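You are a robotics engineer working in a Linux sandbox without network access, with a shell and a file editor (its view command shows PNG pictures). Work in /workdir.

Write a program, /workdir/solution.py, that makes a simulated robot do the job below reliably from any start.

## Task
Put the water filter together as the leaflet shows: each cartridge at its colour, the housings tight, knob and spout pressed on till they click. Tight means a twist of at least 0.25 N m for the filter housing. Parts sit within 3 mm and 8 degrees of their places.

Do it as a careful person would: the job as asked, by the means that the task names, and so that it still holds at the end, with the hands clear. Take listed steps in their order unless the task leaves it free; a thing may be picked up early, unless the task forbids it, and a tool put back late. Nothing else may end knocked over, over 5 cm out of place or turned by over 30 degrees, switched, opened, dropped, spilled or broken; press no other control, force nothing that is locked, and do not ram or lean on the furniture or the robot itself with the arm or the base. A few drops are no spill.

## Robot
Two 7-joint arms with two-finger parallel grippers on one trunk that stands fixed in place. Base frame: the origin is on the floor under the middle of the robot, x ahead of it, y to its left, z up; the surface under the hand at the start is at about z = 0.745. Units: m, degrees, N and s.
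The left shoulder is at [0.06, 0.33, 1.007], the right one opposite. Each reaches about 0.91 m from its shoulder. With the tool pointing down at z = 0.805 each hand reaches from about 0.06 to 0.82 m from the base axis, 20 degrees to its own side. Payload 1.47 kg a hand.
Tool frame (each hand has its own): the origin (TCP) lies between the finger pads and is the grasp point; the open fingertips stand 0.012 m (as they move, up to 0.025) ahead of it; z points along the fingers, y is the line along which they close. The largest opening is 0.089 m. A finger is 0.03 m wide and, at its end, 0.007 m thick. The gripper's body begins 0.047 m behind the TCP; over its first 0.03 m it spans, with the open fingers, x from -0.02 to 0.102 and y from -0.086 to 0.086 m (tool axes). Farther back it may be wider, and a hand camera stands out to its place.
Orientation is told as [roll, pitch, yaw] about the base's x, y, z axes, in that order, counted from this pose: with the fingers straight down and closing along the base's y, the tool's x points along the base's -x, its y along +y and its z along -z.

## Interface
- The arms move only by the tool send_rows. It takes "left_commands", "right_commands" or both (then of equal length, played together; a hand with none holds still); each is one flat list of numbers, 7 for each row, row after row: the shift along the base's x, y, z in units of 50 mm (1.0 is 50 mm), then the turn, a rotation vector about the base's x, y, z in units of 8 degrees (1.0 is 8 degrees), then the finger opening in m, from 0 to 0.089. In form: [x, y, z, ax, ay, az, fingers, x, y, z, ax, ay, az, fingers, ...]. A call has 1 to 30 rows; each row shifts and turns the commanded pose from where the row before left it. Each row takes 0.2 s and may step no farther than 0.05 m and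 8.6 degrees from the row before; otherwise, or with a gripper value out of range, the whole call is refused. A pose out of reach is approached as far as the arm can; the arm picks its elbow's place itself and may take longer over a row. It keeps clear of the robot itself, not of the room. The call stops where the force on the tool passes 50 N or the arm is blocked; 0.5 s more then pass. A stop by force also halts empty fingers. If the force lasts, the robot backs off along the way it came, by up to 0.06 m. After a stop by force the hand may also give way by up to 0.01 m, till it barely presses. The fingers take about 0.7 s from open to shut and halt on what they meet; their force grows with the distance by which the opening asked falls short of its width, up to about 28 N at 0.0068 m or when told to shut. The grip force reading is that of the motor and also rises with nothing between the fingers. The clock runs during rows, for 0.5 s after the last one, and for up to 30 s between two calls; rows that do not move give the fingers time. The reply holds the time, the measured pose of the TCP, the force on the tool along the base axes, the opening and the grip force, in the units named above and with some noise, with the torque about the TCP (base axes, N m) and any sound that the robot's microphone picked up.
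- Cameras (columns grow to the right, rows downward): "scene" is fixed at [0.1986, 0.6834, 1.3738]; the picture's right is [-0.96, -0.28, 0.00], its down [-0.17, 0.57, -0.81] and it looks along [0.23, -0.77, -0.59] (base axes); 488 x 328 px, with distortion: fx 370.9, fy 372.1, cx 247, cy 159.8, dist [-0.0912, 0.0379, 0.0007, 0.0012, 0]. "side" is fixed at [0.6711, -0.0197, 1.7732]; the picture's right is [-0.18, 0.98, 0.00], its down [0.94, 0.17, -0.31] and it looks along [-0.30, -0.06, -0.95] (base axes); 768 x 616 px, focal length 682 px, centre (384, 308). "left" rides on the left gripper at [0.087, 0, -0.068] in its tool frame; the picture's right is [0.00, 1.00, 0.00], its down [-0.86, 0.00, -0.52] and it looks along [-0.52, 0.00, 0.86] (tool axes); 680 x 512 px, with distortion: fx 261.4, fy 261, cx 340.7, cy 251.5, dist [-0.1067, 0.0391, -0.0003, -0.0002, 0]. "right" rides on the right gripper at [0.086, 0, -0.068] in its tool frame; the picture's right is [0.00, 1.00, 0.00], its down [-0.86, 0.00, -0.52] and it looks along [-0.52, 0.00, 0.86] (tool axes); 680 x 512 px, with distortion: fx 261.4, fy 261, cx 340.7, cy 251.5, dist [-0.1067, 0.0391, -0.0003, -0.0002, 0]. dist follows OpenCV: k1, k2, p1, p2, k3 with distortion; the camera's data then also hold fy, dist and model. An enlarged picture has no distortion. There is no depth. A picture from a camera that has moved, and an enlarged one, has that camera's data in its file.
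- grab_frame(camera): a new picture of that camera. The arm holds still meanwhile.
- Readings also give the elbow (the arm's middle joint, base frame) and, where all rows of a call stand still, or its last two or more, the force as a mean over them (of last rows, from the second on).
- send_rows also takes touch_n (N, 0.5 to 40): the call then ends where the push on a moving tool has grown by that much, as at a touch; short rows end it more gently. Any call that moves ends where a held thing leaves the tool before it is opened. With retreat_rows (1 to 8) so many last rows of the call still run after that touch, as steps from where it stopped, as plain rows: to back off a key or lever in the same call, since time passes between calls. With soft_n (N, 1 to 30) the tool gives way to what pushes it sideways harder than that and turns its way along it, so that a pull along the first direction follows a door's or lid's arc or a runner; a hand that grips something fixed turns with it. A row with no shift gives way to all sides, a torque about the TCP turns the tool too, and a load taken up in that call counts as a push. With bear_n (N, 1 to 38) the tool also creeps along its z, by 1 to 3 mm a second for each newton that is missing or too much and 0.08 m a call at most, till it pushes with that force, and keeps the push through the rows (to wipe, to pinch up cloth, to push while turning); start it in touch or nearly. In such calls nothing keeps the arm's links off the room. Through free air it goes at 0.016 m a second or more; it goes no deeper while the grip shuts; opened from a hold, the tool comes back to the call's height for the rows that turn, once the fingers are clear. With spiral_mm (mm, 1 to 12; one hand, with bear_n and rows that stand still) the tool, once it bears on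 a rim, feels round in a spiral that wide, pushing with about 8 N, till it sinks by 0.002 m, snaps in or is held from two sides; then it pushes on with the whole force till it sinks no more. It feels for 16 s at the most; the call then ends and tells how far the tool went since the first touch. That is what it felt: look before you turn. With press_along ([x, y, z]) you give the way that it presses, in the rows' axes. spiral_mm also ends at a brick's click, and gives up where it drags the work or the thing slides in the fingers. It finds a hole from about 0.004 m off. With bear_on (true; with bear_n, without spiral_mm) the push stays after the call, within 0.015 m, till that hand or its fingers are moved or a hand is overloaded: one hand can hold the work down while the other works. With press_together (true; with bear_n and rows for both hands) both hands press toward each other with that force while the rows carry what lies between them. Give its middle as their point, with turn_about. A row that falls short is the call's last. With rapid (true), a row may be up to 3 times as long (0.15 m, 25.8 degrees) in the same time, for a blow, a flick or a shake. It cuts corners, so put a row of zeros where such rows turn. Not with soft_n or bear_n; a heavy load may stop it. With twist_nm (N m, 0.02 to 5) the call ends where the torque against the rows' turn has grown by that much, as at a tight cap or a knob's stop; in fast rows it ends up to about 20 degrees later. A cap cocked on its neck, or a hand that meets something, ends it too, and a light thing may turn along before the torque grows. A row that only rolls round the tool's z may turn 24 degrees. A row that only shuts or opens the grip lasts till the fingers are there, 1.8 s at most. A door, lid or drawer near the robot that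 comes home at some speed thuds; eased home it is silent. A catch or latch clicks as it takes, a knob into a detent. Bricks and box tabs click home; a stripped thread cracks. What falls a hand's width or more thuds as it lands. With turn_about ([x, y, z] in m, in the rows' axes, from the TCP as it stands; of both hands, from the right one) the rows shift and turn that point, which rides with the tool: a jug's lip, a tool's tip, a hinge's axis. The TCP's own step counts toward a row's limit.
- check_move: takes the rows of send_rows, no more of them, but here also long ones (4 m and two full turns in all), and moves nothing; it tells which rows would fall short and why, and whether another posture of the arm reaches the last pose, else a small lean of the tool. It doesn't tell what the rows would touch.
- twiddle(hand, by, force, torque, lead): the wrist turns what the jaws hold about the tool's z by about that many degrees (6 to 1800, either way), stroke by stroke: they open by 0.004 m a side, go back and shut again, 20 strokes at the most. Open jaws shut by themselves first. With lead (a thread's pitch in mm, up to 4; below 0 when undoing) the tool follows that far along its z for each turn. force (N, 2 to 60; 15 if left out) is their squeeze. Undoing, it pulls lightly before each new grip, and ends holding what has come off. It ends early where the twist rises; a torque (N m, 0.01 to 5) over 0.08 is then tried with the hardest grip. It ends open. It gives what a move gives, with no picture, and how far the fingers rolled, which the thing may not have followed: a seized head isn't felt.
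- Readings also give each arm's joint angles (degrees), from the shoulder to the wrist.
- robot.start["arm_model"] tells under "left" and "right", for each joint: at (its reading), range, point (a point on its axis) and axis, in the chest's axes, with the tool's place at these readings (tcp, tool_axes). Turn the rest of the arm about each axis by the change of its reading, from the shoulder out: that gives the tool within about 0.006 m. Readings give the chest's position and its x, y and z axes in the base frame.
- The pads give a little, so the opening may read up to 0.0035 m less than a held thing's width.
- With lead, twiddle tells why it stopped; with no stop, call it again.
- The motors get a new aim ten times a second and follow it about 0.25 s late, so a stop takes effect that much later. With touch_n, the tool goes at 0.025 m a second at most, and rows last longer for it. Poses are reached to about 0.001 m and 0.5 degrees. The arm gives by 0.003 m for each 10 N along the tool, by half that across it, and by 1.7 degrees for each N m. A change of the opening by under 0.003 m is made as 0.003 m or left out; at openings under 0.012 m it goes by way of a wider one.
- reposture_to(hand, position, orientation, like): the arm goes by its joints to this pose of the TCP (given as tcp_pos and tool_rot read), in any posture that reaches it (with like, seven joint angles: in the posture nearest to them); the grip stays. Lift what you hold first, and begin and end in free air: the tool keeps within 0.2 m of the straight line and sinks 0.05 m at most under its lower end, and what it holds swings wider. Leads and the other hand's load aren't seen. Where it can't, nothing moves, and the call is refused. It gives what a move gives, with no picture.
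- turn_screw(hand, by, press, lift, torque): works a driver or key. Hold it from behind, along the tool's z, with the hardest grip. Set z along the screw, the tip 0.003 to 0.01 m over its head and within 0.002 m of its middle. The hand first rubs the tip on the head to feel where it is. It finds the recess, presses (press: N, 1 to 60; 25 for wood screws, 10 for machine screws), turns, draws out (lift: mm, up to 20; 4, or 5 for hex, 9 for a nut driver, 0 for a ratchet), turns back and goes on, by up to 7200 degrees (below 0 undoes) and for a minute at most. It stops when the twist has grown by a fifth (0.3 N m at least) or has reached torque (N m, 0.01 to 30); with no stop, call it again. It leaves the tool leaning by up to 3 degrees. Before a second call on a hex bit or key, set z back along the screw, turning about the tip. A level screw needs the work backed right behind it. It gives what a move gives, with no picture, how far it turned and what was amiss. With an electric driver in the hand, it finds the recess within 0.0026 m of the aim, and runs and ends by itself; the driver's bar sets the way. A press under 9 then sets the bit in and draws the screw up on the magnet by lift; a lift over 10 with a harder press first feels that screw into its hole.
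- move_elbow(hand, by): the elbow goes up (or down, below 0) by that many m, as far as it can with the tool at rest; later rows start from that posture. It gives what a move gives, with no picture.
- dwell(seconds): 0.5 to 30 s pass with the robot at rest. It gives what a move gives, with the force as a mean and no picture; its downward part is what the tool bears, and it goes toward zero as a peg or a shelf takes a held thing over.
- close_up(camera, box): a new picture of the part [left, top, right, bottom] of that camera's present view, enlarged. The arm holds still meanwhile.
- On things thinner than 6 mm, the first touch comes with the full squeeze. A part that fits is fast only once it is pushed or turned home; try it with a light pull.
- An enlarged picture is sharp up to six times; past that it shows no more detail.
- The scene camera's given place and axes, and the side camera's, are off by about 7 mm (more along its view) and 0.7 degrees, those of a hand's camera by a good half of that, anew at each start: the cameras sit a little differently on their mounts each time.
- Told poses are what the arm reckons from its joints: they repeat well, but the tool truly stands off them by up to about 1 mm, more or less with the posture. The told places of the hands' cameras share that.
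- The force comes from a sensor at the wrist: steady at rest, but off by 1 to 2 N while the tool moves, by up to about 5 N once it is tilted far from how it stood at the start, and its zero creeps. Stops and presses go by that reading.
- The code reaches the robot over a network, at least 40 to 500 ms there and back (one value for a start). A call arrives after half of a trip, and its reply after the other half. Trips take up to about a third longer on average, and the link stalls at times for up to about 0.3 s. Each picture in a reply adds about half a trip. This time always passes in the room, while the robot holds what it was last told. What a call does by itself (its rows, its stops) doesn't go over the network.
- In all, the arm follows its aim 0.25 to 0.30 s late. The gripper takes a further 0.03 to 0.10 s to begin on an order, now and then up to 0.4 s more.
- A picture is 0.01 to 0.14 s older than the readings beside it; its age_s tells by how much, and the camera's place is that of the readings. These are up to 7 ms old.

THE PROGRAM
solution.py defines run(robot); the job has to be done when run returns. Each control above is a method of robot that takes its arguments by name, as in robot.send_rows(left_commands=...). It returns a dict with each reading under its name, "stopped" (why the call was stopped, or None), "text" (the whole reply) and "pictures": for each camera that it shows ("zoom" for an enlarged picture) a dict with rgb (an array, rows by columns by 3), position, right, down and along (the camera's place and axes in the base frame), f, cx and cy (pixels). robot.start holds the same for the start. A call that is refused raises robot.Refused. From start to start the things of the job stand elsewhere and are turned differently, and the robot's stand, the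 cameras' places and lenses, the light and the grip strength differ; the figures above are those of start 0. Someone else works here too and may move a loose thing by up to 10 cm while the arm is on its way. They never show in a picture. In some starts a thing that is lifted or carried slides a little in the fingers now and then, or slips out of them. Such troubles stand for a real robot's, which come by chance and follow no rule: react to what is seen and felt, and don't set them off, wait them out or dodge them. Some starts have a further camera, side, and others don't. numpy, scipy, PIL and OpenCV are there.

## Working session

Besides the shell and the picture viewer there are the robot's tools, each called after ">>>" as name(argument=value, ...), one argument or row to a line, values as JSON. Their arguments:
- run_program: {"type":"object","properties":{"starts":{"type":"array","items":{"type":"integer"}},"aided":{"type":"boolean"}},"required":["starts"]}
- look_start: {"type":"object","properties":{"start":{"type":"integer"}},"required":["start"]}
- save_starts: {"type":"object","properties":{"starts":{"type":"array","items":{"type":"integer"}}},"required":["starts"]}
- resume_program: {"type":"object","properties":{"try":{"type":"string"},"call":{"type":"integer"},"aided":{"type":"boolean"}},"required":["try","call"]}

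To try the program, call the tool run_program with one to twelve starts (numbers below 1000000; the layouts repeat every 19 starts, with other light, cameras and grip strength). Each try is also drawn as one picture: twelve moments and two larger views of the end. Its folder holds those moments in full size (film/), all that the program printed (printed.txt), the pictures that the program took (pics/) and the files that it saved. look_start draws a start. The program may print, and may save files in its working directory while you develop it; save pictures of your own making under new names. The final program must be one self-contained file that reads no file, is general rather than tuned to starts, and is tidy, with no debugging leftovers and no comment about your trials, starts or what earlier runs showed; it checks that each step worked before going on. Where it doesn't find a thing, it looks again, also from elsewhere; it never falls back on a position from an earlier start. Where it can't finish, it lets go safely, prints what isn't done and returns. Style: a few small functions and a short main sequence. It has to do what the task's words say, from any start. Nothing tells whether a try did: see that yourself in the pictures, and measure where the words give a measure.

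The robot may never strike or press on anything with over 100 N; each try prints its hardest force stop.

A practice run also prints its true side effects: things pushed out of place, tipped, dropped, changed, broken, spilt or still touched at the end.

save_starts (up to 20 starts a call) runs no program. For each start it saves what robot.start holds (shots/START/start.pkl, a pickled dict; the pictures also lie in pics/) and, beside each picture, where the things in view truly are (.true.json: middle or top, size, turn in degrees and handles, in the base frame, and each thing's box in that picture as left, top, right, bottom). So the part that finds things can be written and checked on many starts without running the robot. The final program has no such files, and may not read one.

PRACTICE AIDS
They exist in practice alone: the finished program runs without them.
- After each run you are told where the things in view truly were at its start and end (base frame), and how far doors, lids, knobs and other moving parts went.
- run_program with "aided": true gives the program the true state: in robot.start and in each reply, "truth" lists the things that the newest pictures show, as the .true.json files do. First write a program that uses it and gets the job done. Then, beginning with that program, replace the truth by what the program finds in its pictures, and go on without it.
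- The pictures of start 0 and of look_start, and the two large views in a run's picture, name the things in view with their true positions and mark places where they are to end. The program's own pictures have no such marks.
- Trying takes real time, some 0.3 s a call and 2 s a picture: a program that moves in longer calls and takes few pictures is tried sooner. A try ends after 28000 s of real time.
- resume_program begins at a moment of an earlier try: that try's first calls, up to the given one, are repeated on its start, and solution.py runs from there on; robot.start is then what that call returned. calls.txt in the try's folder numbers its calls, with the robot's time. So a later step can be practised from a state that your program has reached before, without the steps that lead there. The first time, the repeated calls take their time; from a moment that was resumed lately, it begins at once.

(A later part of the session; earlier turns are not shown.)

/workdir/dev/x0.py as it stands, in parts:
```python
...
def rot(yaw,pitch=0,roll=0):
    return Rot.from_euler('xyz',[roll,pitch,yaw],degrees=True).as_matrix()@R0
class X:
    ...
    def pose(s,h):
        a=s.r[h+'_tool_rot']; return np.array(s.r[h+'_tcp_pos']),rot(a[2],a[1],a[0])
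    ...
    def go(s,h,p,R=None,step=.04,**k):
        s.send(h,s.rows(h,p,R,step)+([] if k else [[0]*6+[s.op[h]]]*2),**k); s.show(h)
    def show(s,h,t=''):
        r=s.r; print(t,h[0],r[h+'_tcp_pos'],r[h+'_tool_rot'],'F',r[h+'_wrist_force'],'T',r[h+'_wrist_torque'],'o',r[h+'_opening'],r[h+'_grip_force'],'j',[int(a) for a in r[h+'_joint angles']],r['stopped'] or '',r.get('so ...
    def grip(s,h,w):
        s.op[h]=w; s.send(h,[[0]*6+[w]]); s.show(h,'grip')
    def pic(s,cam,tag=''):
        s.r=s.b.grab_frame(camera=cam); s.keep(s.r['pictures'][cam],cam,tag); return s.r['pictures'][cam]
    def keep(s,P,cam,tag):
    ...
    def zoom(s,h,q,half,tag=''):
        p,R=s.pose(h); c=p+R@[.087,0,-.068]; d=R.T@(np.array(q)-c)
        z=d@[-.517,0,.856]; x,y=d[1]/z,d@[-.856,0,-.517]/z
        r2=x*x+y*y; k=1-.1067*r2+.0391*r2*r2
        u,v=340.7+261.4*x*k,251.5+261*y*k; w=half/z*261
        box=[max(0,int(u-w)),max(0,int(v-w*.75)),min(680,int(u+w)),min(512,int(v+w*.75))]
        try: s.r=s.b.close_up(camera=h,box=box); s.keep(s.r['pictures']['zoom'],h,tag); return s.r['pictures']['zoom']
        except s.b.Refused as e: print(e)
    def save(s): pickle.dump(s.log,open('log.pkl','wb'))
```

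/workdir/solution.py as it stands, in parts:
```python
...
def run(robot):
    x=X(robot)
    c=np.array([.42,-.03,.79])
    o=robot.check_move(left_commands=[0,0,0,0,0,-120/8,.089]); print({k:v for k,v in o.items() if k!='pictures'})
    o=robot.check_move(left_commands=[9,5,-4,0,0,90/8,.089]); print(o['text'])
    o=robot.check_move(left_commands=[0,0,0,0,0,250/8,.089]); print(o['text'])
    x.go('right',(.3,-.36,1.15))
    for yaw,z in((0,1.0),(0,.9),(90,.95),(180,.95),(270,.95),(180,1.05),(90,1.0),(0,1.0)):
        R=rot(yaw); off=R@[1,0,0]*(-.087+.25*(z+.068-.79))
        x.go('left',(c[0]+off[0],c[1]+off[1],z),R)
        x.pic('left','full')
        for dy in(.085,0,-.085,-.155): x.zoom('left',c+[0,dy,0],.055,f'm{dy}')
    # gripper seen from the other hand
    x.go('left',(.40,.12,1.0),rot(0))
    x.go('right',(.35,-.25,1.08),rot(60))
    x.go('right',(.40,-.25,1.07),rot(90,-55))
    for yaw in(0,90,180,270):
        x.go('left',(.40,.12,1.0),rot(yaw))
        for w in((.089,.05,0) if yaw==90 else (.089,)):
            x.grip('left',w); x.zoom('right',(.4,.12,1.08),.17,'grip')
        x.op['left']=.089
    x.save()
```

>>> run_program(
  starts=[0],
  aided=true,
)

```text
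start 0: the program crashed; ended at 4 s after 6 calls; force stops 0; side effects: none; picture: runs/005_start0/film.png
truly, at the start (base frame, m): seal ring middle [0.332, -0.007, 0.758], turned -2.0 degrees; sediment cartridge middle [0.528, 0.166, 0.792], turned 140.0 degrees; cartridge stopper middle [0.542, -0.041, 0.757], turned 111.0 degrees; seal ring middle [0.33, -0.094, 0.758], turned -2.0 degrees; carbon cartridge middle [0.619, 0.256, 0.792], turned 172.0 degrees; cartridge stopper middle [0.647, 0.167, 0.757], turned 6.0 degrees; seal ring middle [0.327, -0.181, 0.758], turned -2.0 degrees; ceramic cartridge middle [0.348, 0.191, 0.792], turned 145.0 degrees; cartridge stopper middle [0.417, 0.276, 0.757], turned 171.0 degrees; filter housing middle [0.542, -0.284, 0.815], turned 3.0 degrees; filter housing middle [0.441, -0.25, 0.815], turned 0.0 degrees; filter housing middle [0.395, -0.377, 0.771], turned 115.0 degrees; swan spout middle [0.52, -0.178, 0.835], turned -94.0 degrees; tap knob middle [0.307, -0.28, 0.755], turned -72.0 degrees; seal rest middle [0.33, -0.094, 0.75], turned -92.0 degrees; spout stand middle [0.521, -0.163, 0.759], turned -94.0 degrees
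truly, at the end (base frame, m): seal ring middle [0.332, -0.007, 0.758], turned -2.0 degrees; sediment cartridge middle [0.528, 0.166, 0.792], turned 140.0 degrees; cartridge stopper middle [0.542, -0.041, 0.757], turned 111.0 degrees; seal ring middle [0.33, -0.094, 0.758], turned -2.0 degrees; carbon cartridge middle [0.619, 0.256, 0.792], turned 172.0 degrees; cartridge stopper middle [0.647, 0.167, 0.757], turned 6.0 degrees; seal ring middle [0.327, -0.181, 0.758], turned -2.0 degrees; ceramic cartridge middle [0.348, 0.191, 0.792], turned 145.0 degrees; cartridge stopper middle [0.417, 0.276, 0.757], turned 171.0 degrees; filter housing middle [0.542, -0.284, 0.815], turned 3.0 degrees; filter housing middle [0.441, -0.25, 0.815], turned 0.0 degrees; filter housing middle [0.395, -0.377, 0.771], turned 115.0 degrees; swan spout middle [0.52, -0.178, 0.835], turned -94.0 degrees; tap knob middle [0.307, -0.28, 0.755], turned -72.0 degrees; seal rest middle [0.33, -0.094, 0.75], turned -92.0 degrees; spout stand middle [0.521, -0.163, 0.759], turned -94.0 degrees
 'foot_top_z': [0.756, 0.76]}, {'name': 'ceramic cartridge', 'centre': [0.348, 0.191, 0.792], 'size': [0.034, 0.034, 0.095], 'yaw': 145.0, 'tilt': 0, 'foot_top_z': [0.745, 0.84]}, {'name': 'cartridge stopper', 'centre': [0.417, 0.276, 0.757], 'size': [0.038, 0.038, 0.025], 'yaw': 171.0, 'tilt': 0, 'foot_top_z': [0.745, 0.77]}, {'name': 'filter housing', 'centre': [0.542, -0.284, 0.815], 'size': [0.054, 0.053, 0.14], 'yaw': 3.0, 'tilt': 0, 'foot_top_z': [0.745, 0.885]}, {'name': 'filter housing', 'centre': [0.441, -0.25, 0.815], 'size': [0.054, 0.053, 0.14], 'yaw': 0.0, 'tilt': 0, 'foot_top_z': [0.745, 0.885]}, {'name': 'filter housing', 'centre': [0.395, -0.377, 0.771], 'size': [0.054, 0.053, 0.14], 'yaw':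 115.0, 'tilt': 91, 'foot_top_z': [0.743, 0.798]}, {'name': 'swan spout', 'centre': [0.52, -0.178, 0.835], 'size': [0.077, 0.021, 0.158], 'yaw': -94.0, 'tilt': 2, 'foot_top_z': [0.755, 0.916]}, {'name': 'tap knob', 'centre': [0.307, -0.28, 0.755], 'size': [0.026, 0.026, 0.02], 'yaw': -72.0, 'tilt': 0, 'foot_top_z': [0.745, 0.765]}, {'name': 'seal rest', 'centre': [0.33, -0.094, 0.75], 'size': [0.25, 0.06, 0.011], 'yaw': -92.0, 'tilt': 0, 'foot_top_z': [0.745, 0.756]}, {'name': 'spout stand', 'centre': [0.521, -0.163, 0.759], 'size': [0.08, 0.06, 0.028], 'yaw': -94.0, 'tilt': 0, 'foot_top_z': [0.745, 0.773]}]}
left hand would fall short: row 1 (row 1: the arm is stretched; short by 0.167 m and 27.0 degrees; no clear posture reaches the last pose from here)
every row is in reach
 r [0.2999, -0.36, 1.1497] [0.0, 0.0, -0.1] F [0.1, -0.1, -0.2] T [0.02, 0.01, 0.0] o 0.0888 0.0 j [-54, -49, 23, 120, 17, 105, 146]  
 l [0.4372, -0.0304, 1.0001] [0.0, 0.0, 0.0] F [0.3, -0.1, 0.0] T [0.02, 0.05, 0.0] o 0.0888 0.1 j [33, 9, 10, 100, -1, 70, -135]  
Traceback (most recent call last):
  File "solution.py", line 49, in run
    for dy in(.085,0,-.085,-.155): x.zoom('left',c+[0,dy,0],.055,f'm{dy}')
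                                   ~~~~~~^^^^^^^^^^^^^^^^^^^^^^^^^^^^^^^^^
  File "solution.py", line 30, in zoom
    p,R=s.pose(h); c=p+R@[.087,0,-.068]; d=R.T@(np.array(q)-c)
        ~~~~~~^^^
  File "solution.py", line 9, in pose
    a=s.r[h+'_tool_rot']; return np.array(s.r[h+'_tcp_pos']),rot(a[2],a[1],a[0])
      ~~~^^^^^^^^^^^^^^^
KeyError: 'left_tool_rot'
```

```bash
cd /workdir; cut -c1-600 runs/005_start0/printed.txt | head -8
sed -i "s/s.r=s.b.grab_frame(camera=cam); s.keep(s.r\['pictures'\]\[cam\],cam,tag); return s.r\['pictures'\]\[cam\]/P=s.b.grab_frame(camera=cam)['pictures'][cam]; s.keep(P,cam,tag); return P/; s/try: s.r=s.b.close_up(camera=h,box=box); s.keep(s.r\['pictures'\]\['zoom'\],h,tag); return s.r\['pictures'\]\['zoom'\]/try: P=s.b.close_up(camera=h,box=box)['pictures']['zoom']; s.keep(P,h,tag); return P/" dev/x0.py solution.py
sed -i "s/print({k:v for k,v in o.items() if k!='pictures'})/print({k:v for k,v in o.items() if k not in('pictures','truth')})/" solution.py
```

```text
{'stopped': None, 'text': 'left hand would fall short: row 1 (row 1: joint 7 at its end (1 is at the shoulder); short by 0.0 m and 39.0 degrees; another posture of the arm reaches the last pose)', 'left hand would fall short': 'row 1 (row 1: joint 7 at its end (1 is at the shoulder); short by 0.0 m and 39.0 degrees; another posture of the arm reaches the last pose)', 'truth': [{'name': 'seal ring', 'centre': [0.332, -0.007, 0.758], 'size': [0.055, 0.055, 0.004], 'yaw': -2.0, 'tilt': 0, 'foot_top_z': [0.756, 0.76]}, {'name': 'sediment cartridge', 'centre': [0.528, 0.166, 0.792], 'size': [0.034,
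left hand would fall short: row 1 (row 1: the arm is stretched; short by 0.167 m and 27.0 degrees; no clear posture reaches the last pose from here)
every row is in reach
 r [0.2999, -0.36, 1.1497] [0.0, 0.0, -0.1] F [0.1, -0.1, -0.2] T [0.02, 0.01, 0.0] o 0.0888 0.0 j [-54, -49, 23, 120, 17, 105, 146]  
 l [0.4372, -0.0304, 1.0001] [0.0, 0.0, 0.0] F [0.3, -0.1, 0.0] T [0.02, 0.05, 0.0] o 0.0888 0.1 j [33, 9, 10, 100, -1, 70, -135]  
Traceback (most recent call last):
```

>>> run_program(
  starts=[0],
)

```text
start 0: the program ran to its end; ended at 59 s after 71 calls; force stops 0; side effects: none; picture: runs/006_start0/film.png
truly, at the start (base frame, m): seal ring middle [0.332, -0.007, 0.758], turned -2.0 degrees; sediment cartridge middle [0.528, 0.166, 0.792], turned 140.0 degrees; cartridge stopper middle [0.542, -0.041, 0.757], turned 111.0 degrees; seal ring middle [0.33, -0.094, 0.758], turned -2.0 degrees; carbon cartridge middle [0.619, 0.256, 0.792], turned 172.0 degrees; cartridge stopper middle [0.647, 0.167, 0.757], turned 6.0 degrees; seal ring middle [0.327, -0.181, 0.758], turned -2.0 degrees; ceramic cartridge middle [0.348, 0.191, 0.792], turned 145.0 degrees; cartridge stopper middle [0.417, 0.276, 0.757], turned 171.0 degrees; filter housing middle [0.542, -0.284, 0.815], turned 3.0 degrees; filter housing middle [0.441, -0.25, 0.815], turned 0.0 degrees; filter housing middle [0.395, -0.377, 0.771], turned 115.0 degrees; swan spout middle [0.52, -0.178, 0.835], turned -94.0 degrees; tap knob middle [0.307, -0.28, 0.755], turned -72.0 degrees; seal rest middle [0.33, -0.094, 0.75], turned -92.0 degrees; spout stand middle [0.521, -0.163, 0.759], turned -94.0 degrees
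truly, at the end (base frame, m): seal ring middle [0.332, -0.007, 0.758], turned -2.0 degrees; sediment cartridge middle [0.528, 0.166, 0.792], turned 140.0 degrees; cartridge stopper middle [0.542, -0.041, 0.757], turned 111.0 degrees; seal ring middle [0.33, -0.094, 0.758], turned -2.0 degrees; carbon cartridge middle [0.619, 0.256, 0.792], turned 172.0 degrees; cartridge stopper middle [0.647, 0.167, 0.757], turned 6.0 degrees; seal ring middle [0.327, -0.181, 0.758], turned -2.0 degrees; ceramic cartridge middle [0.348, 0.191, 0.792], turned 145.0 degrees; cartridge stopper middle [0.417, 0.276, 0.757], turned 171.0 degrees; filter housing middle [0.542, -0.284, 0.815], turned 3.0 degrees; filter housing middle [0.441, -0.25, 0.815], turned 0.0 degrees; filter housing middle [0.395, -0.377, 0.771], turned 115.0 degrees; swan spout middle [0.52, -0.178, 0.835], turned -94.0 degrees; tap knob middle [0.307, -0.28, 0.755], turned -72.0 degrees; seal rest middle [0.33, -0.094, 0.75], turned -92.0 degrees; spout stand middle [0.521, -0.163, 0.759], turned -94.0 degrees
0, -0.1] T [0.01, -0.01, 0.0] o 0.0888 0.1 j [37, 4, 5, 114, 0, 60, -47]  
-16 is not a number from 0 to 512
 l [0.3892, -0.0296, 0.9499] [0.0, 0.1, 180.0] F [0.0, 0.0, 0.0] T [0.0, 0.01, 0.0] o 0.0888 0.0 j [42, 4, 5, 114, 0, 60, 47]  
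 l [0.4204, -0.0595, 0.9498] [0.0, -0.1, -89.7] F [0.2, 0.0, 0.0] T [0.01, 0.03, -0.01] o 0.0888 0.0 j [50, 12, -3, 104, 1, 63, 136]  
 l [0.416, -0.0301, 1.0512] [0.3, 0.1, 179.9] F [0.0, 0.1, -0.1] T [-0.01, 0.0, 0.0] o 0.0888 0.0 j [43, 5, 2, 97, 0, 77, 45]  
 l [0.4196, -0.0116, 0.9991] [0.0, -0.3, 90.0] F [0.0, -0.2, 0.3] T [0.02, 0.0, 0.0] o 0.0888 0.0 j [38, 4, 5, 106, 0, 69, -46]  
 l [0.4371, -0.0302, 1.0003] [0.0, 0.3, -0.3] F [0.2, 0.0, 0.2] T [0.0, 0.04, -0.01] o 0.0888 0.1 j [33, 9, 11, 100, -1, 70, -135]  
 l [0.4002, 0.1203, 1.0001] [-0.1, 0.1, -0.1] F [0.0, -0.2, 0.0] T [0.03, 0.0, 0.0] o 0.0888 0.0 j [31, -14, 0, 126, 0, 67, -148]  
 r [0.3495, -0.2507, 1.0803] [-0.2, 0.0, 60.1] F [0.0, 0.0, 0.1] T [0.0, 0.0, 0.0] o 0.0888 0.0 j [-32, -43, 31, 128, 21, 90, 111]  
 r [0.4003, -0.2505, 1.0693] [0.5, -55.1, 89.5] F [0.1, 0.2, 0.7] T [-0.1, 0.01, 0.02] o 0.0888 0.0 j [-22, -20, 1, 132, 50, 93, 60]  
 l [0.4, 0.1201, 1.0002] [0.0, -0.4, 0.4] F [0.3, -0.1, 0.1] T [0.02, 0.05, -0.01] o 0.0888 0.1 j [31, -14, 0, 126, 0, 67, -147]  
grip l [0.4001, 0.1201, 1.0002] [0.0, -0.4, 0.4] F [0.2, -0.2, 0.0] T [0.02, 0.04, -0.01] o 0.0888 0.1 j [31, -14, 0, 126, 0, 67, -147]  
 l [0.4, 0.1198, 1.0001] [0.0, 0.3, 89.8] F [0.1, -0.2, 0.2] T [0.02, 0.01, -0.01] o 0.0888 0.0 j [21, -14, 9, 126, 2, 67, -60]  
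grip l [0.4, 0.1198, 1.0001] [0.0, 0.3, 89.8] F [0.1, 0.0, 0.1] T [0.0, 0.01, 0.0] o 0.0888 0.0 j [21, -14, 9, 126, 2, 67, -60]  
grip l [0.4, 0.1198, 1.0001] [0.0, 0.3, 89.8] F [0.1, -0.1, 0.0] T [0.02, 0.01, -0.01] o 0.05 0.1 j [21, -14, 9, 126, 2, 67, -60]  
grip l [0.4, 0.1198, 1.0001] [0.0, 0.3, 89.8] F [0.1, -0.2, 0.1] T [0.02, 0.01, -0.01] o 0.0 20.2 j [21, -14, 9, 126, 2, 67, -60]  
 l [0.3996, 0.1198, 0.9998] [-0.2, 0.0, -179.8] F [-0.2, 0.0, 0.3] T [-0.01, -0.02, 0.0] o 0.0888 0.0 j [10, -15, 19, 126, 5, 68, 27]  
grip l [0.3997, 0.1198, 0.9999] [-0.1, 0.0, -179.8] F [-0.1, 0.1, 0.2] T [-0.02, -0.01, 0.0] o 0.0888 0.1 j [10, -15, 19, 126, 5, 68, 27]  
 l [0.4, 0.1199, 0.9999] [-0.1, -0.1, -90.0] F [0.0, -0.2, 0.1] T [0.02, -0.01, -0.01] o 0.0888 0.0 j [0, -16, 28, 126, 8, 68, 114]  
grip l [0.4, 0.12, 0.9999] [-0.1, -0.1, -90.1] F [0.0, -0.1, 0.2] T [0.01, 0.0, -0.01] o 0.0888 0.0 j [0, -16, 28, 126, 8, 68, 114]
```

```bash
cd /workdir; ls -la runs/006_start0/ ; cat > dev/lg.py <<'E'
import pickle, cv2, numpy as np
def load(run): return pickle.load(open(f'/workdir/runs/{run}/log.pkl','rb'))
def sheet(ims,out='m1',cols=3,w=640,labels=None):
    t=[]
    for k,i in enumerate(ims):
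        i=i['rgb'] if isinstance(i,dict) else i
        if i.ndim==2: i=np.dstack([i]*3)
        if i.dtype!=np.uint8: i=np.clip(i*255,0,255).astype(np.uint8)
        h=int(w*.753); s=min(w/i.shape[1],h/i.shape[0])
        j=cv2.resize(i,(int(i.shape[1]*s),int(i.shape[0]*s)),interpolation=cv2.INTER_AREA if s<1 else cv2.INTER_LINEAR)
        c=np.zeros((h,w,3),np.uint8); c[:j.shape[0],:j.shape[1]]=j[:h,:w]
        cv2.putText(c,str(labels[k] if labels else k),(3,14),0,.5,(255,255,0),1); t.append(c)
    while len(t)%cols: t.append(np.zeros_like(t[0]))
    cv2.imwrite(f'/workdir/view/{out}.png',np.vstack([np.hstack(t[i:i+cols]) for i in range(0,len(t),cols)])[:,:,::-1])
E
cd dev; python3 -c "
from lg import *
L=load('006_start0')
sheet([P for P in L if P['tag']=='grip'])
sheet([P for P in L if P['tag'] in('m0','m-0.155')],'m2',4,400)
"
```

```text
total 47304
drwxr-xr-x 4 agent agent     4096 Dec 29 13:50 .
drwxr-xr-x 6 agent agent     4096 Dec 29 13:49 ..
-rw-r--r-- 1 agent agent     1349 Jan  1  1970 calls.txt
drwxr-xr-x 2 agent agent     4096 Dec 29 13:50 film
-rw-r--r-- 1 agent agent  1286177 Jan  1  1970 film.png
-rw-r--r-- 1 agent agent 47117983 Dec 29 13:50 log.pkl
drwxr-xr-x 2 agent agent     4096 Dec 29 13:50 pics
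-rw-r--r-- 1 agent agent     3499 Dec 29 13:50 printed.txt
-rw-r--r-- 1 agent agent     3230 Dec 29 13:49 solution.py
```

View /workdir/view/m1.png

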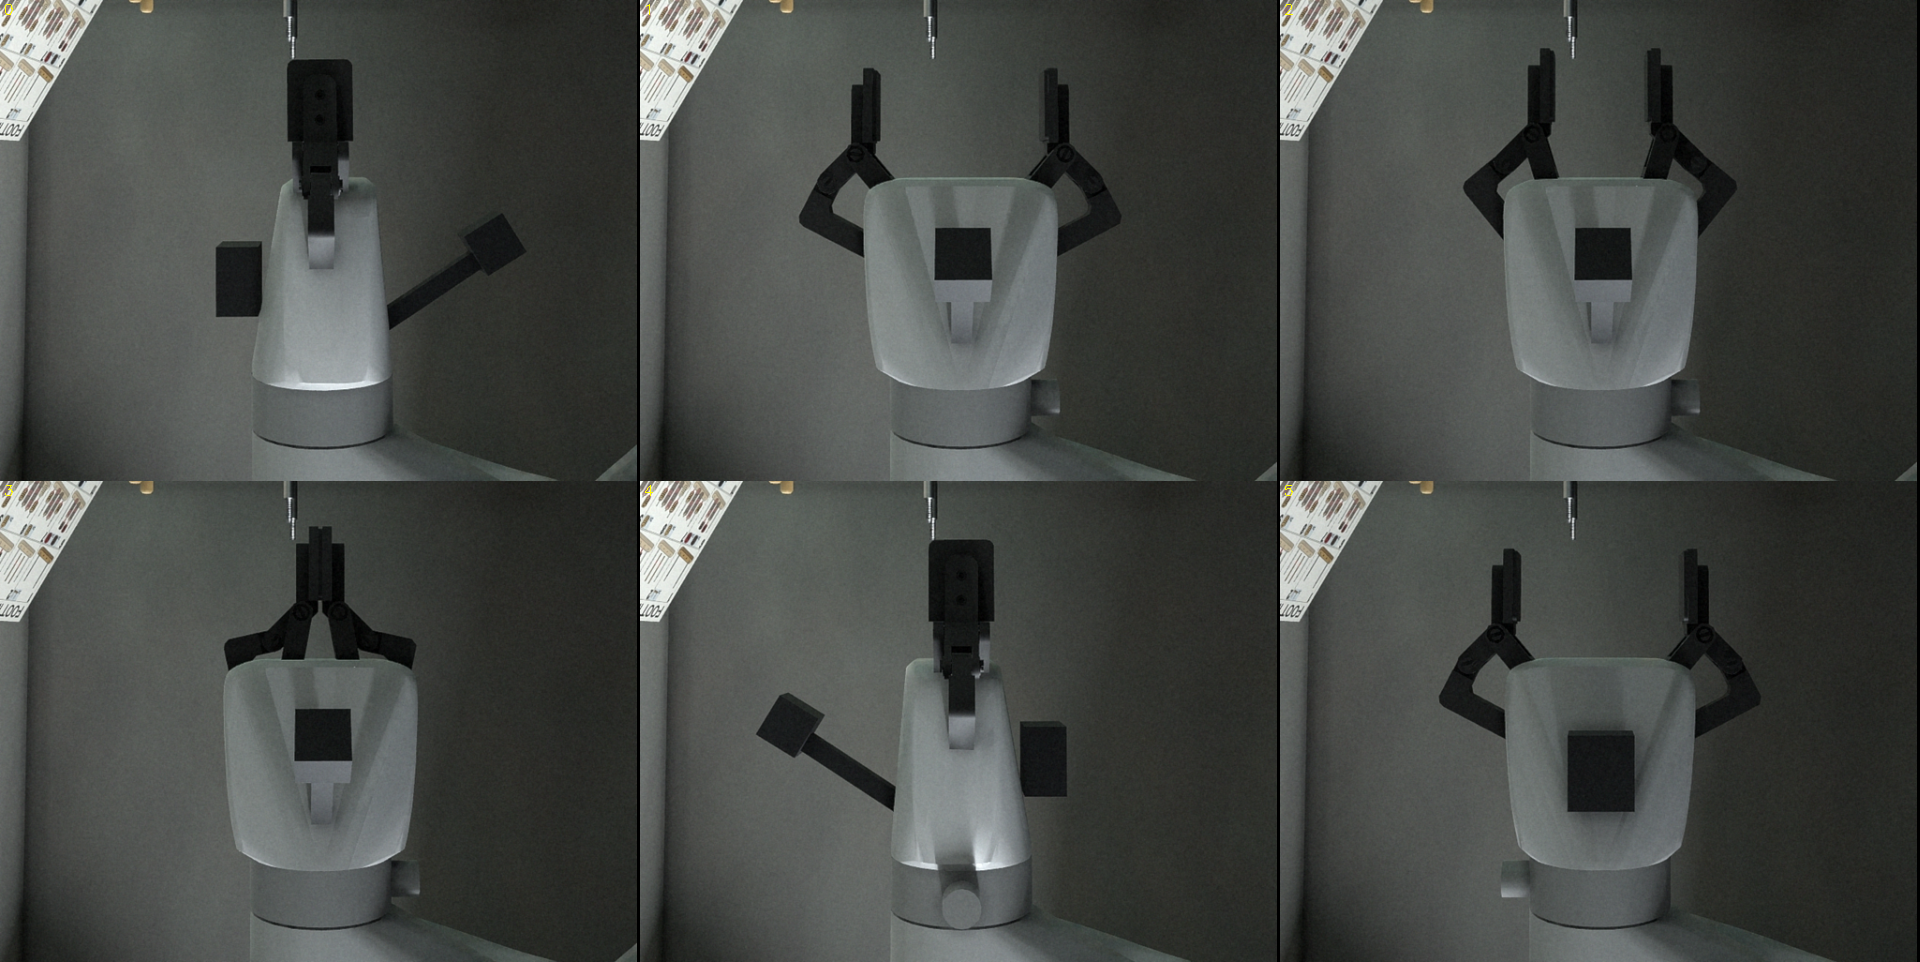

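View /workdir/view/m2.png

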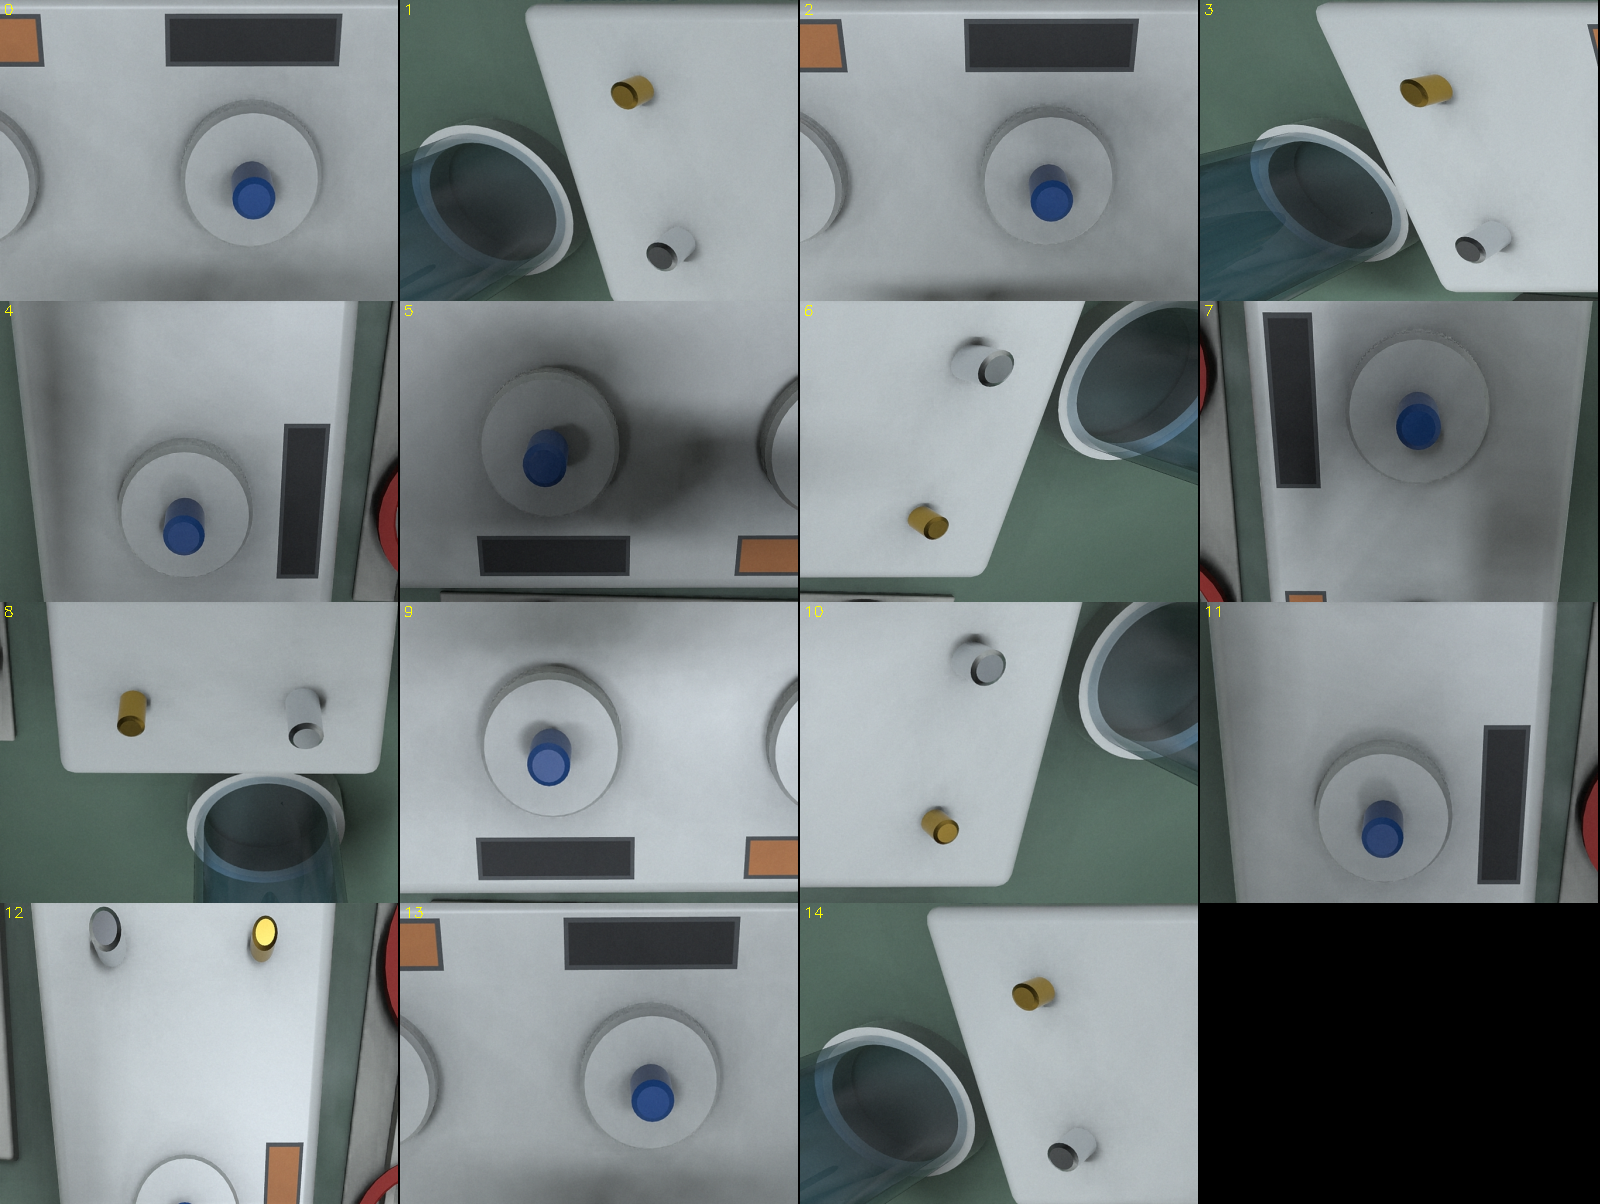

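```bash
cd /workdir/dev; cat > meas.py <<'E'
import numpy as np, cv2
from scipy.spatial.transform import Rotation as Rot
from scipy.optimize import least_squares
from scipy.ndimage import map_coordinates
from lg import *
def cam(P,m):
    A=np.array([P['right'],P['down'],P['along']]); return P['position']+m[:3]@A, Rot.from_rotvec(m[3:6]).as_matrix()@A
def proj(P,m,X):
    o,A=cam(P,m); d=(X-o)@A.T; x=d[:,:2]/d[:,2:]
    if 'dist' in P:
        k=P['dist']; r2=(x*x).sum(1,keepdims=True); x=x*(1+k[0]*r2+k[1]*r2*r2)
    s=1+(m[6] if len(m)>6 else 0)
    return x*s*[P['f'],P.get('fy',P['f'])]+[P['cx'],P['cy']]
def search(P,m,X,O,W,rad):
    if 'L' not in P: P['L']=cv2.GaussianBlur(np.log(P['rgb'].astype(np.float32)+40),(0,0),1.)
    u=proj(P,m,X); n=proj(P,m,X+O[0]*1e-4)-u; t=proj(P,m,X+O[1]*1e-4)-u
    nn=np.c_[t[:,1],-t[:,0]]; nn/=np.linalg.norm(nn,axis=1,keepdims=True); nn*=np.sign((nn*n).sum(1))[:,None]
    px=P['f']/np.median((X-P['position'])@P['along']); k=max(3,int(rad*px)); s=np.arange(-k-1,k+2)
    g=(u[:,None]+nn[:,None]*s[None,:,None]).astype(np.float32)
    v=cv2.remap(P['L'],g[...,0],g[...,1],cv2.INTER_LINEAR,borderValue=(np.nan,)*3)
    d=v[:,:-2]-v[:,2:]; e=np.where(np.abs(W).sum(1)[:,None]>0,(d*W[:,None]).sum(2),np.linalg.norm(d,axis=2)); e=np.nan_to_num(e)
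    i=np.clip((e*np.exp(-.5*(s[1:-1]/k)**2)).argmax(1),1,e.shape[1]-2); r=np.arange(len(i)); a,b,c=e[r,i-1],e[r,i],e[r,i+1]
    ok=(b>=a)&(b>=c)&(b>.04)&~np.isnan(v).any((1,2)); off=s[1:-1][i]+.5*(a-c)/np.minimum(a-2*b+c,-1e-6)
    return u+nn*off[:,None],nn,ok,px
E
cat > m1.py <<'E'
from meas import *
L=[P for P in load('006_start0') if P['tag'].startswith('m')]
names='x y yaw z pitch lx lw lh rs hs hb rb kx ky kr kh sx sy sr sh'.split()
p0=np.array([.425,-.008,np.radians(-2),.775,.085,-.040,.025,.0075,.006,.027,.011,.020,-.028,-.155,.0035,.011,.022,-.155,.0045,.015]+[0]*7,float)
def model(p,eye):
    g=dict(zip(names,p)); X=[];O=[];T=[];W=[]
    Rm=Rot.from_euler('z',g['yaw']).as_matrix(); c=np.array([g['x'],g['y'],g['z']]); e=(eye-c)@Rm
    def add(x,o,t,w):
        x=np.atleast_2d(x); X.append(x);O.append(np.broadcast_to(o,x.shape));T.append(np.broadcast_to(t,x.shape));W.append(np.broadcast_to(w,x.shape))
    def cyl(x,y,r,z0,z1,w,ch,full=False,sides=True):
        a0=np.arctan2(e[1]-y,e[0]-x)
        a=a0+np.radians(np.linspace(110,250,15) if not full else np.linspace(-80,80,30)); o=np.c_[np.cos(a),np.sin(a),0*a]
        add([x,y,z1-ch]+r*o,o,np.c_[-o[:,1],o[:,0],0*a],w)
        if sides:
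            a=a0+np.radians(np.linspace(-70,70,15)); o=np.c_[np.cos(a),np.sin(a),0*a]
            add([x,y,z0]+r*o,o,np.c_[-o[:,1],o[:,0],0*a],w)
    for k in(-1,0,1):
        y=k*g['pitch']; s=np.linspace(-.9,.9,16); s2=np.linspace(-.7,.7,6)
        for sg in(-1,1):
            add(np.c_[g['lx']+sg*g['lh']+0*s,y+s*g['lw'],0*s],[sg,0,0],[0,1,0],[-.33]*3)
            add(np.c_[g['lx']+s2*g['lh'],y+sg*g['lw']+0*s2,0*s2],[0,sg,0],[1,0,0],[-.33]*3)
        cyl(0,y,g['rs'],g['hb'],g['hs'],[-1,0,1],0)
        cyl(0,y,g['rb'],0,g['hb'],[.33]*3,0,True,False)
    cyl(g['kx'],g['ky'],g['kr'],0,g['kh'],[1,0,-1],0)
    cyl(g['sx'],g['sy'],g['sr'],0,g['sh'],[-.33]*3,0)
    X,O,T,W=[np.vstack(a) for a in(X,O,T,W)]
    return X@Rm.T+c,(O@Rm.T,T@Rm.T),W
p=p0.copy(); N=len(names)
for it,rad in enumerate([.008,.008,.006,.004,.004,.003,.002,.002,.0015,.001,.001,.0007]):
    obs=[]
    for P in L:
        X,O,W=model(p[:N],P['position']); obs.append(search(P,p[N:],X,O,W,rad))
    sig=np.r_[[.02,.02,.2,.01],[.003 if it>1 else 1e-4]*(N-4),[.005]*3,[.01]*3,1e-5]
    def res(q):
        return np.concatenate([(((proj(P,q[N:],model(q[:N],P['position'])[0])-u)*n).sum(1)/px)[ok]/(rad/4) for P,(u,n,ok,px) in zip(L,obs)]+[(q-p0)/sig])
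    r=least_squares(res,p,loss='soft_l1' if it<5 else 'cauchy',x_scale=sig,max_nfev=4); p=r.x
print({k:round(v*1000,2) for k,v in zip(names,p)},np.degrees(p[2]),p[N:N+3]*1000,np.degrees(p[N+3:N+6]),p[-1],np.median(abs(r.fun))*rad/4*1000)
ims=[]
for P in L[:4]+L[11:15]+L[15:19]:
    im=P['rgb'].copy()
    for u in proj(P,p[N:],model(p[:N],P['position'])[0]): cv2.circle(im,tuple(int(a) for a in np.clip(u,-99,9999).round()),2,(0,255,0),-1)
    ims.append(im)
sheet(ims,cols=4,w=480)
E
time python3 m1.py
```

```text
{'x': np.float64(424.13), 'y': np.float64(-16.89), 'yaw': np.float64(-7.31), 'z': np.float64(767.18), 'pitch': np.float64(84.94), 'lx': np.float64(-36.98), 'lw': np.float64(24.97), 'lh': np.float64(6.97), 'rs': np.float64(5.95), 'hs': np.float64(28.15), 'hb': np.float64(11.71), 'rb': np.float64(19.46), 'kx': np.float64(-27.16), 'ky': np.float64(-157.53), 'kr': np.float64(3.1), 'kh': np.float64(9.7), 'sx': np.float64(21.61), 'sy': np.float64(-156.03), 'sr': np.float64(3.57), 'sh': np.float64(16.27)} -0.4185953756078113 [ 1.28211892 -7.27495297  1.65825798] [ 0.06117991  0.41396649 -0.43552736] -9.93287116159427e-07 0.08234474437802272
real	0m24.922s
user	0m27.081s
sys	0m0.272s
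```

View /workdir/view/m1.png

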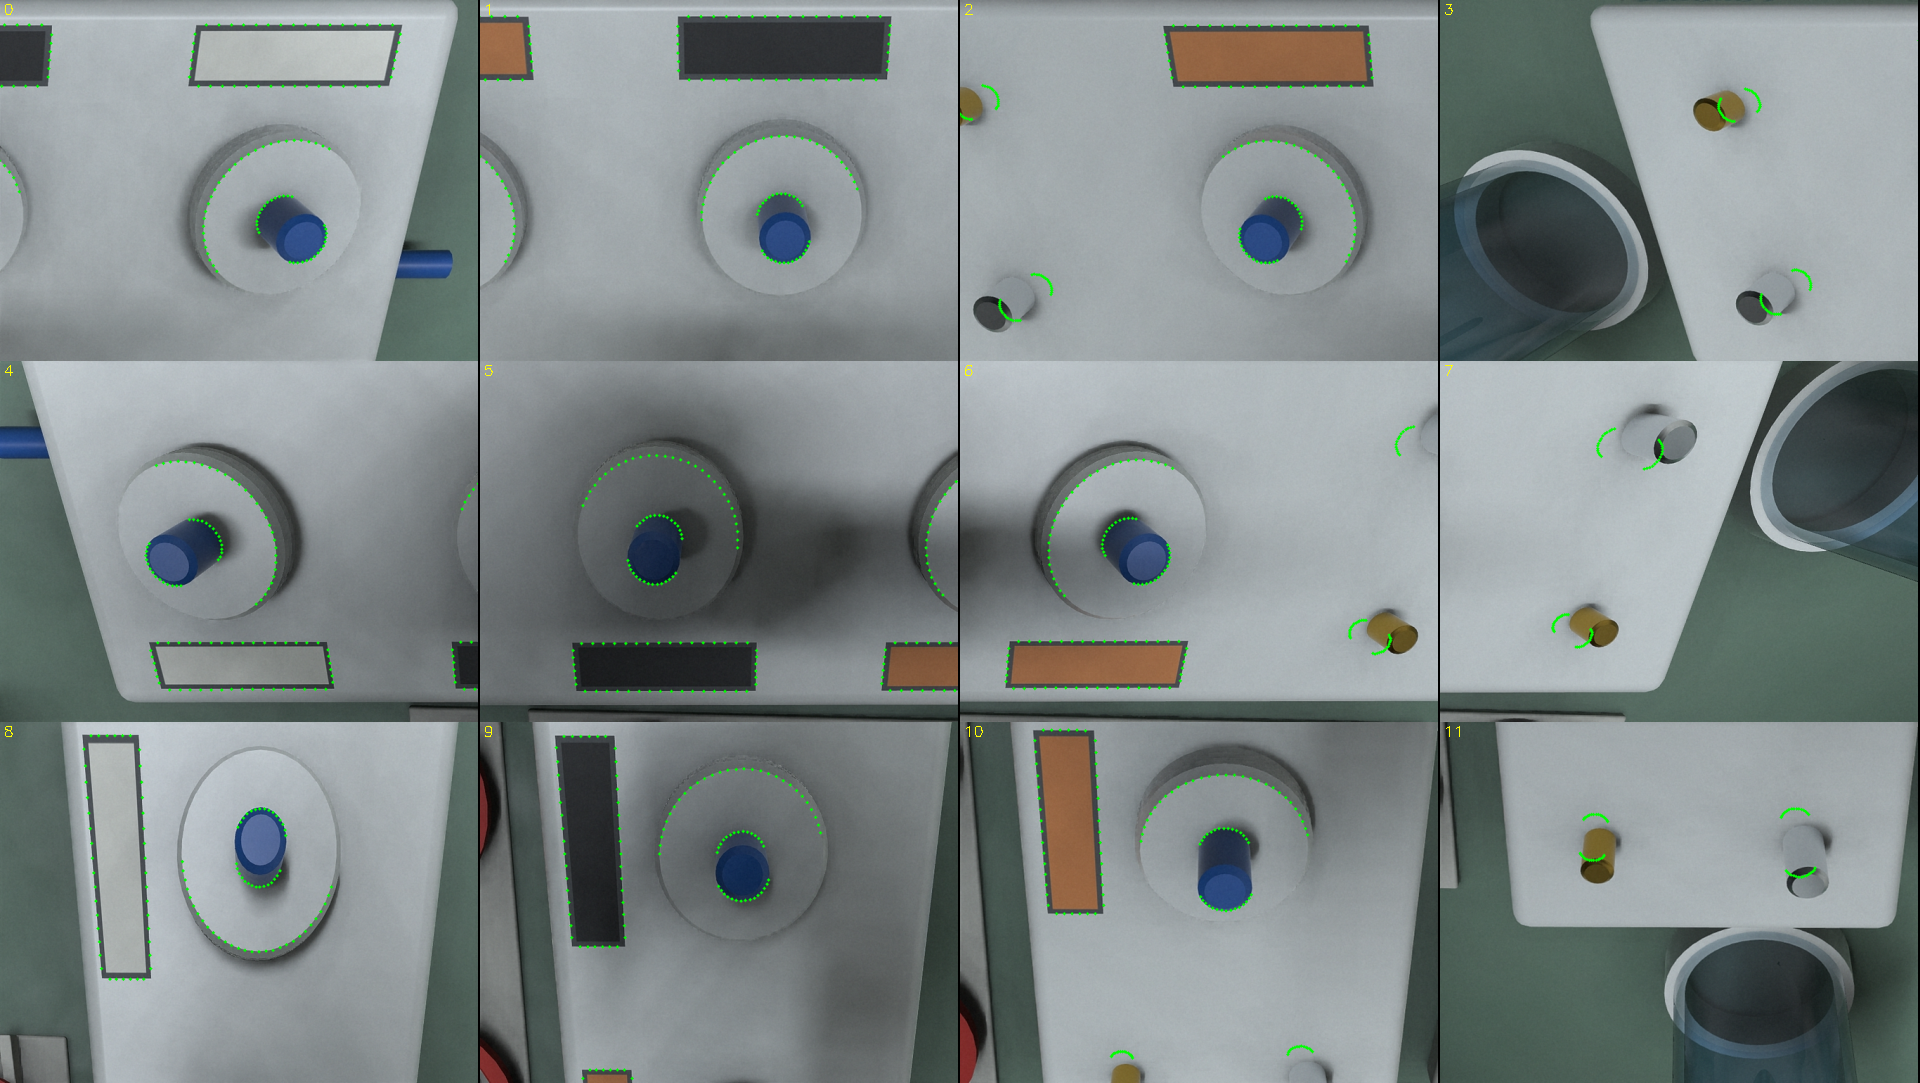

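```bash
cd /workdir/dev; sed -i "s/^p0=.*/p0=np.array([.4241,-.0169,-.0073,.767,.085,-.037,.025,.007,.006,.028,.012,.0195,-.027,-.162,.0035,.011,.022,-.162,.0045,.015,.0013,-.0073,.0017,.001,.007,-.0076,0],float)/; s/\[.008,.008,.006,.004,.004,.003,.002,.002,.0015,.001,.001,.0007\]/[.003,.003,.003,.002,.002,.0015,.001,.001,.0007]/; s/round(v\*1000,2)/float(round(v*1000,2))/; s/L\[:4\]+L\[11:15\]+L\[15:19\]/[P for P in L if P['tag']=='m-0.155'][:4]/" m1.py; python3 m1.py
```

```text
{'x': 424.11, 'y': -16.88, 'yaw': -6.22, 'z': 764.23, 'pitch': 85.02, 'lx': -37.01, 'lw': 25.0, 'lh': 6.98, 'rs': 5.95, 'hs': 28.25, 'hb': 11.77, 'rb': 19.47, 'kx': -25.92, 'ky': -163.04, 'kr': 3.85, 'kh': 10.98, 'sx': 24.07, 'sy': -162.66, 'sr': 5.37, 'sh': 14.71} -0.3561168676453657 [ 1.43358691 -8.6437256   3.91520499] [ 0.04968303  0.42293159 -0.36093605] -1.3999063288793587e-06 0.08175663631541581
```

View /workdir/view/m1.png

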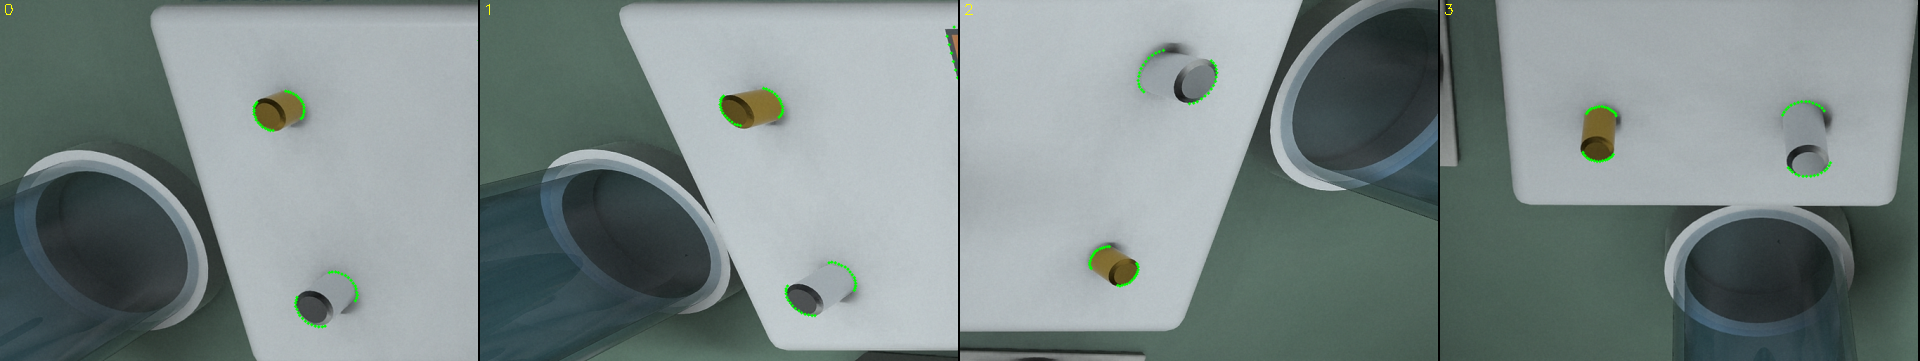

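```bash
cd /workdir; cat >> dev/x0.py <<'E'
def tip(w): return .012+np.sqrt(.055**2-(w/2-.009)**2)-.042
def truth(x,name):
    out=[(t['centre'],t['tilt'],t['yaw'],t['foot_top_z']) for t in x.b.grab_frame(camera='side').get('truth',[]) if name in t['name']]
    print('   truth',name,out); return out
def man(dx,dy,dz=0,z=.767):
    a=np.radians(-.36); return np.array([.4241+dx*np.cos(a)-dy*np.sin(a),-.0169+dx*np.sin(a)+dy*np.cos(a),z+dz])
UP=np.array([0,0,1.])
E
cat dev/x0.py > solution.py; cat >> solution.py <<'E'
def run(robot):
    x=X(robot); h='left'
    x.go('right',(.3,-.36,1.15))
    x.grip(h,0); x.go(h,man(.0,.0425,.07),rot(0))
    x.go(h,man(.0,.0425,.0),step=.002,touch_n=3); x.r=robot.dwell(seconds=.5); x.show(h,'touch')
    zt=x.pose(h)[0][2]-tip(0); print('top',zt)
    x.go(h,man(0,.04,.12))
    for k,(ry,rx,w) in enumerate(((-.007,.332,.053),(-.094,.330,.051),(-.181,.327,.054))):
        x.op[h]=.068
        x.go(h,(rx,ry,.86),rot(88)); x.zoom(h,(rx,ry,.758),.05,'ring')
        x.go(h,(rx,ry,.7545+tip(w)),step=.02)
        x.grip(h,.060); x.grip(h,w); x.zoom(h,(rx,ry,.758),.05,'ring')
        x.go(h,(rx,ry,.85),step=.02)
        t=man(0,.085-.085*k,z=zt)
        x.go(h,t+UP*.07); x.zoom(h,t+UP*.05,.05,'ring')
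        x.go(h,t+UP*(.001+tip(w)),step=.003,touch_n=4); x.zoom(h,t,.05,'ring')
        x.grip(h,.062); x.go(h,t+UP*.09); x.zoom(h,t,.05,'ring')
    # cartridge
    x.op[h]=.06; c=np.array([.528,.166,.84]); t=man(0,.085,z=zt)
    x.go(h,t+UP*.16); x.go(h,c+UP*.08,rot(90)); x.zoom(h,c-UP*.04,.07,'cart')
    x.go(h,c+UP*(tip(.034)-.03),step=.02); x.grip(h,.028); x.zoom(h,c-UP*.04,.07,'cart')
    x.go(h,c+UP*.1); zz=.095+tip(.034)-.03
    x.go(h,t+UP*(zz+.07)); x.go(h,t+UP*(zz+.036)); x.zoom(h,t+UP*.06,.07,'cart')
    x.go(h,t+UP*(zz+.005),step=.003,touch_n=5); x.zoom(h,t+UP*.06,.07,'cart'); print('cart foot',x.pose(h)[0][2]-zz-zt)
    x.grip(h,.05); x.go(h,t+UP*.2); truth(x,'sediment')
    c=np.array([.417,.276,.77]); x.op[h]=.04
    x.go(h,c+UP*.2); x.go(h,c+UP*.08); x.zoom(h,c-UP*.01,.04,'stop')
    x.go(h,c+UP*(tip(.014)-.009),step=.02); x.grip(h,.007); x.zoom(h,c-UP*.01,.04,'stop')
    x.go(h,c+UP*.2); zz=.025+tip(.014)-.009
    x.go(h,t+UP*(zz+.107+.04)); x.go(h,t+UP*(zz+.107+.006)); x.zoom(h,t+UP*.12,.04,'stop')
    x.go(h,t+UP*(zz+.107-.015),step=.003,touch_n=5); print('stopper foot',x.pose(h)[0][2]-zz-zt); x.zoom(h,t+UP*.12,.04,'stop')
    x.grip(h,.03); x.go(h,t+UP*.2); x.zoom(h,t+UP*.12,.04,'stop'); x.go(h,(.4,.25,1.05)); truth(x,'stopper'); truth(x,'ring')
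    x.save()
E
```

```text
(no output)
```

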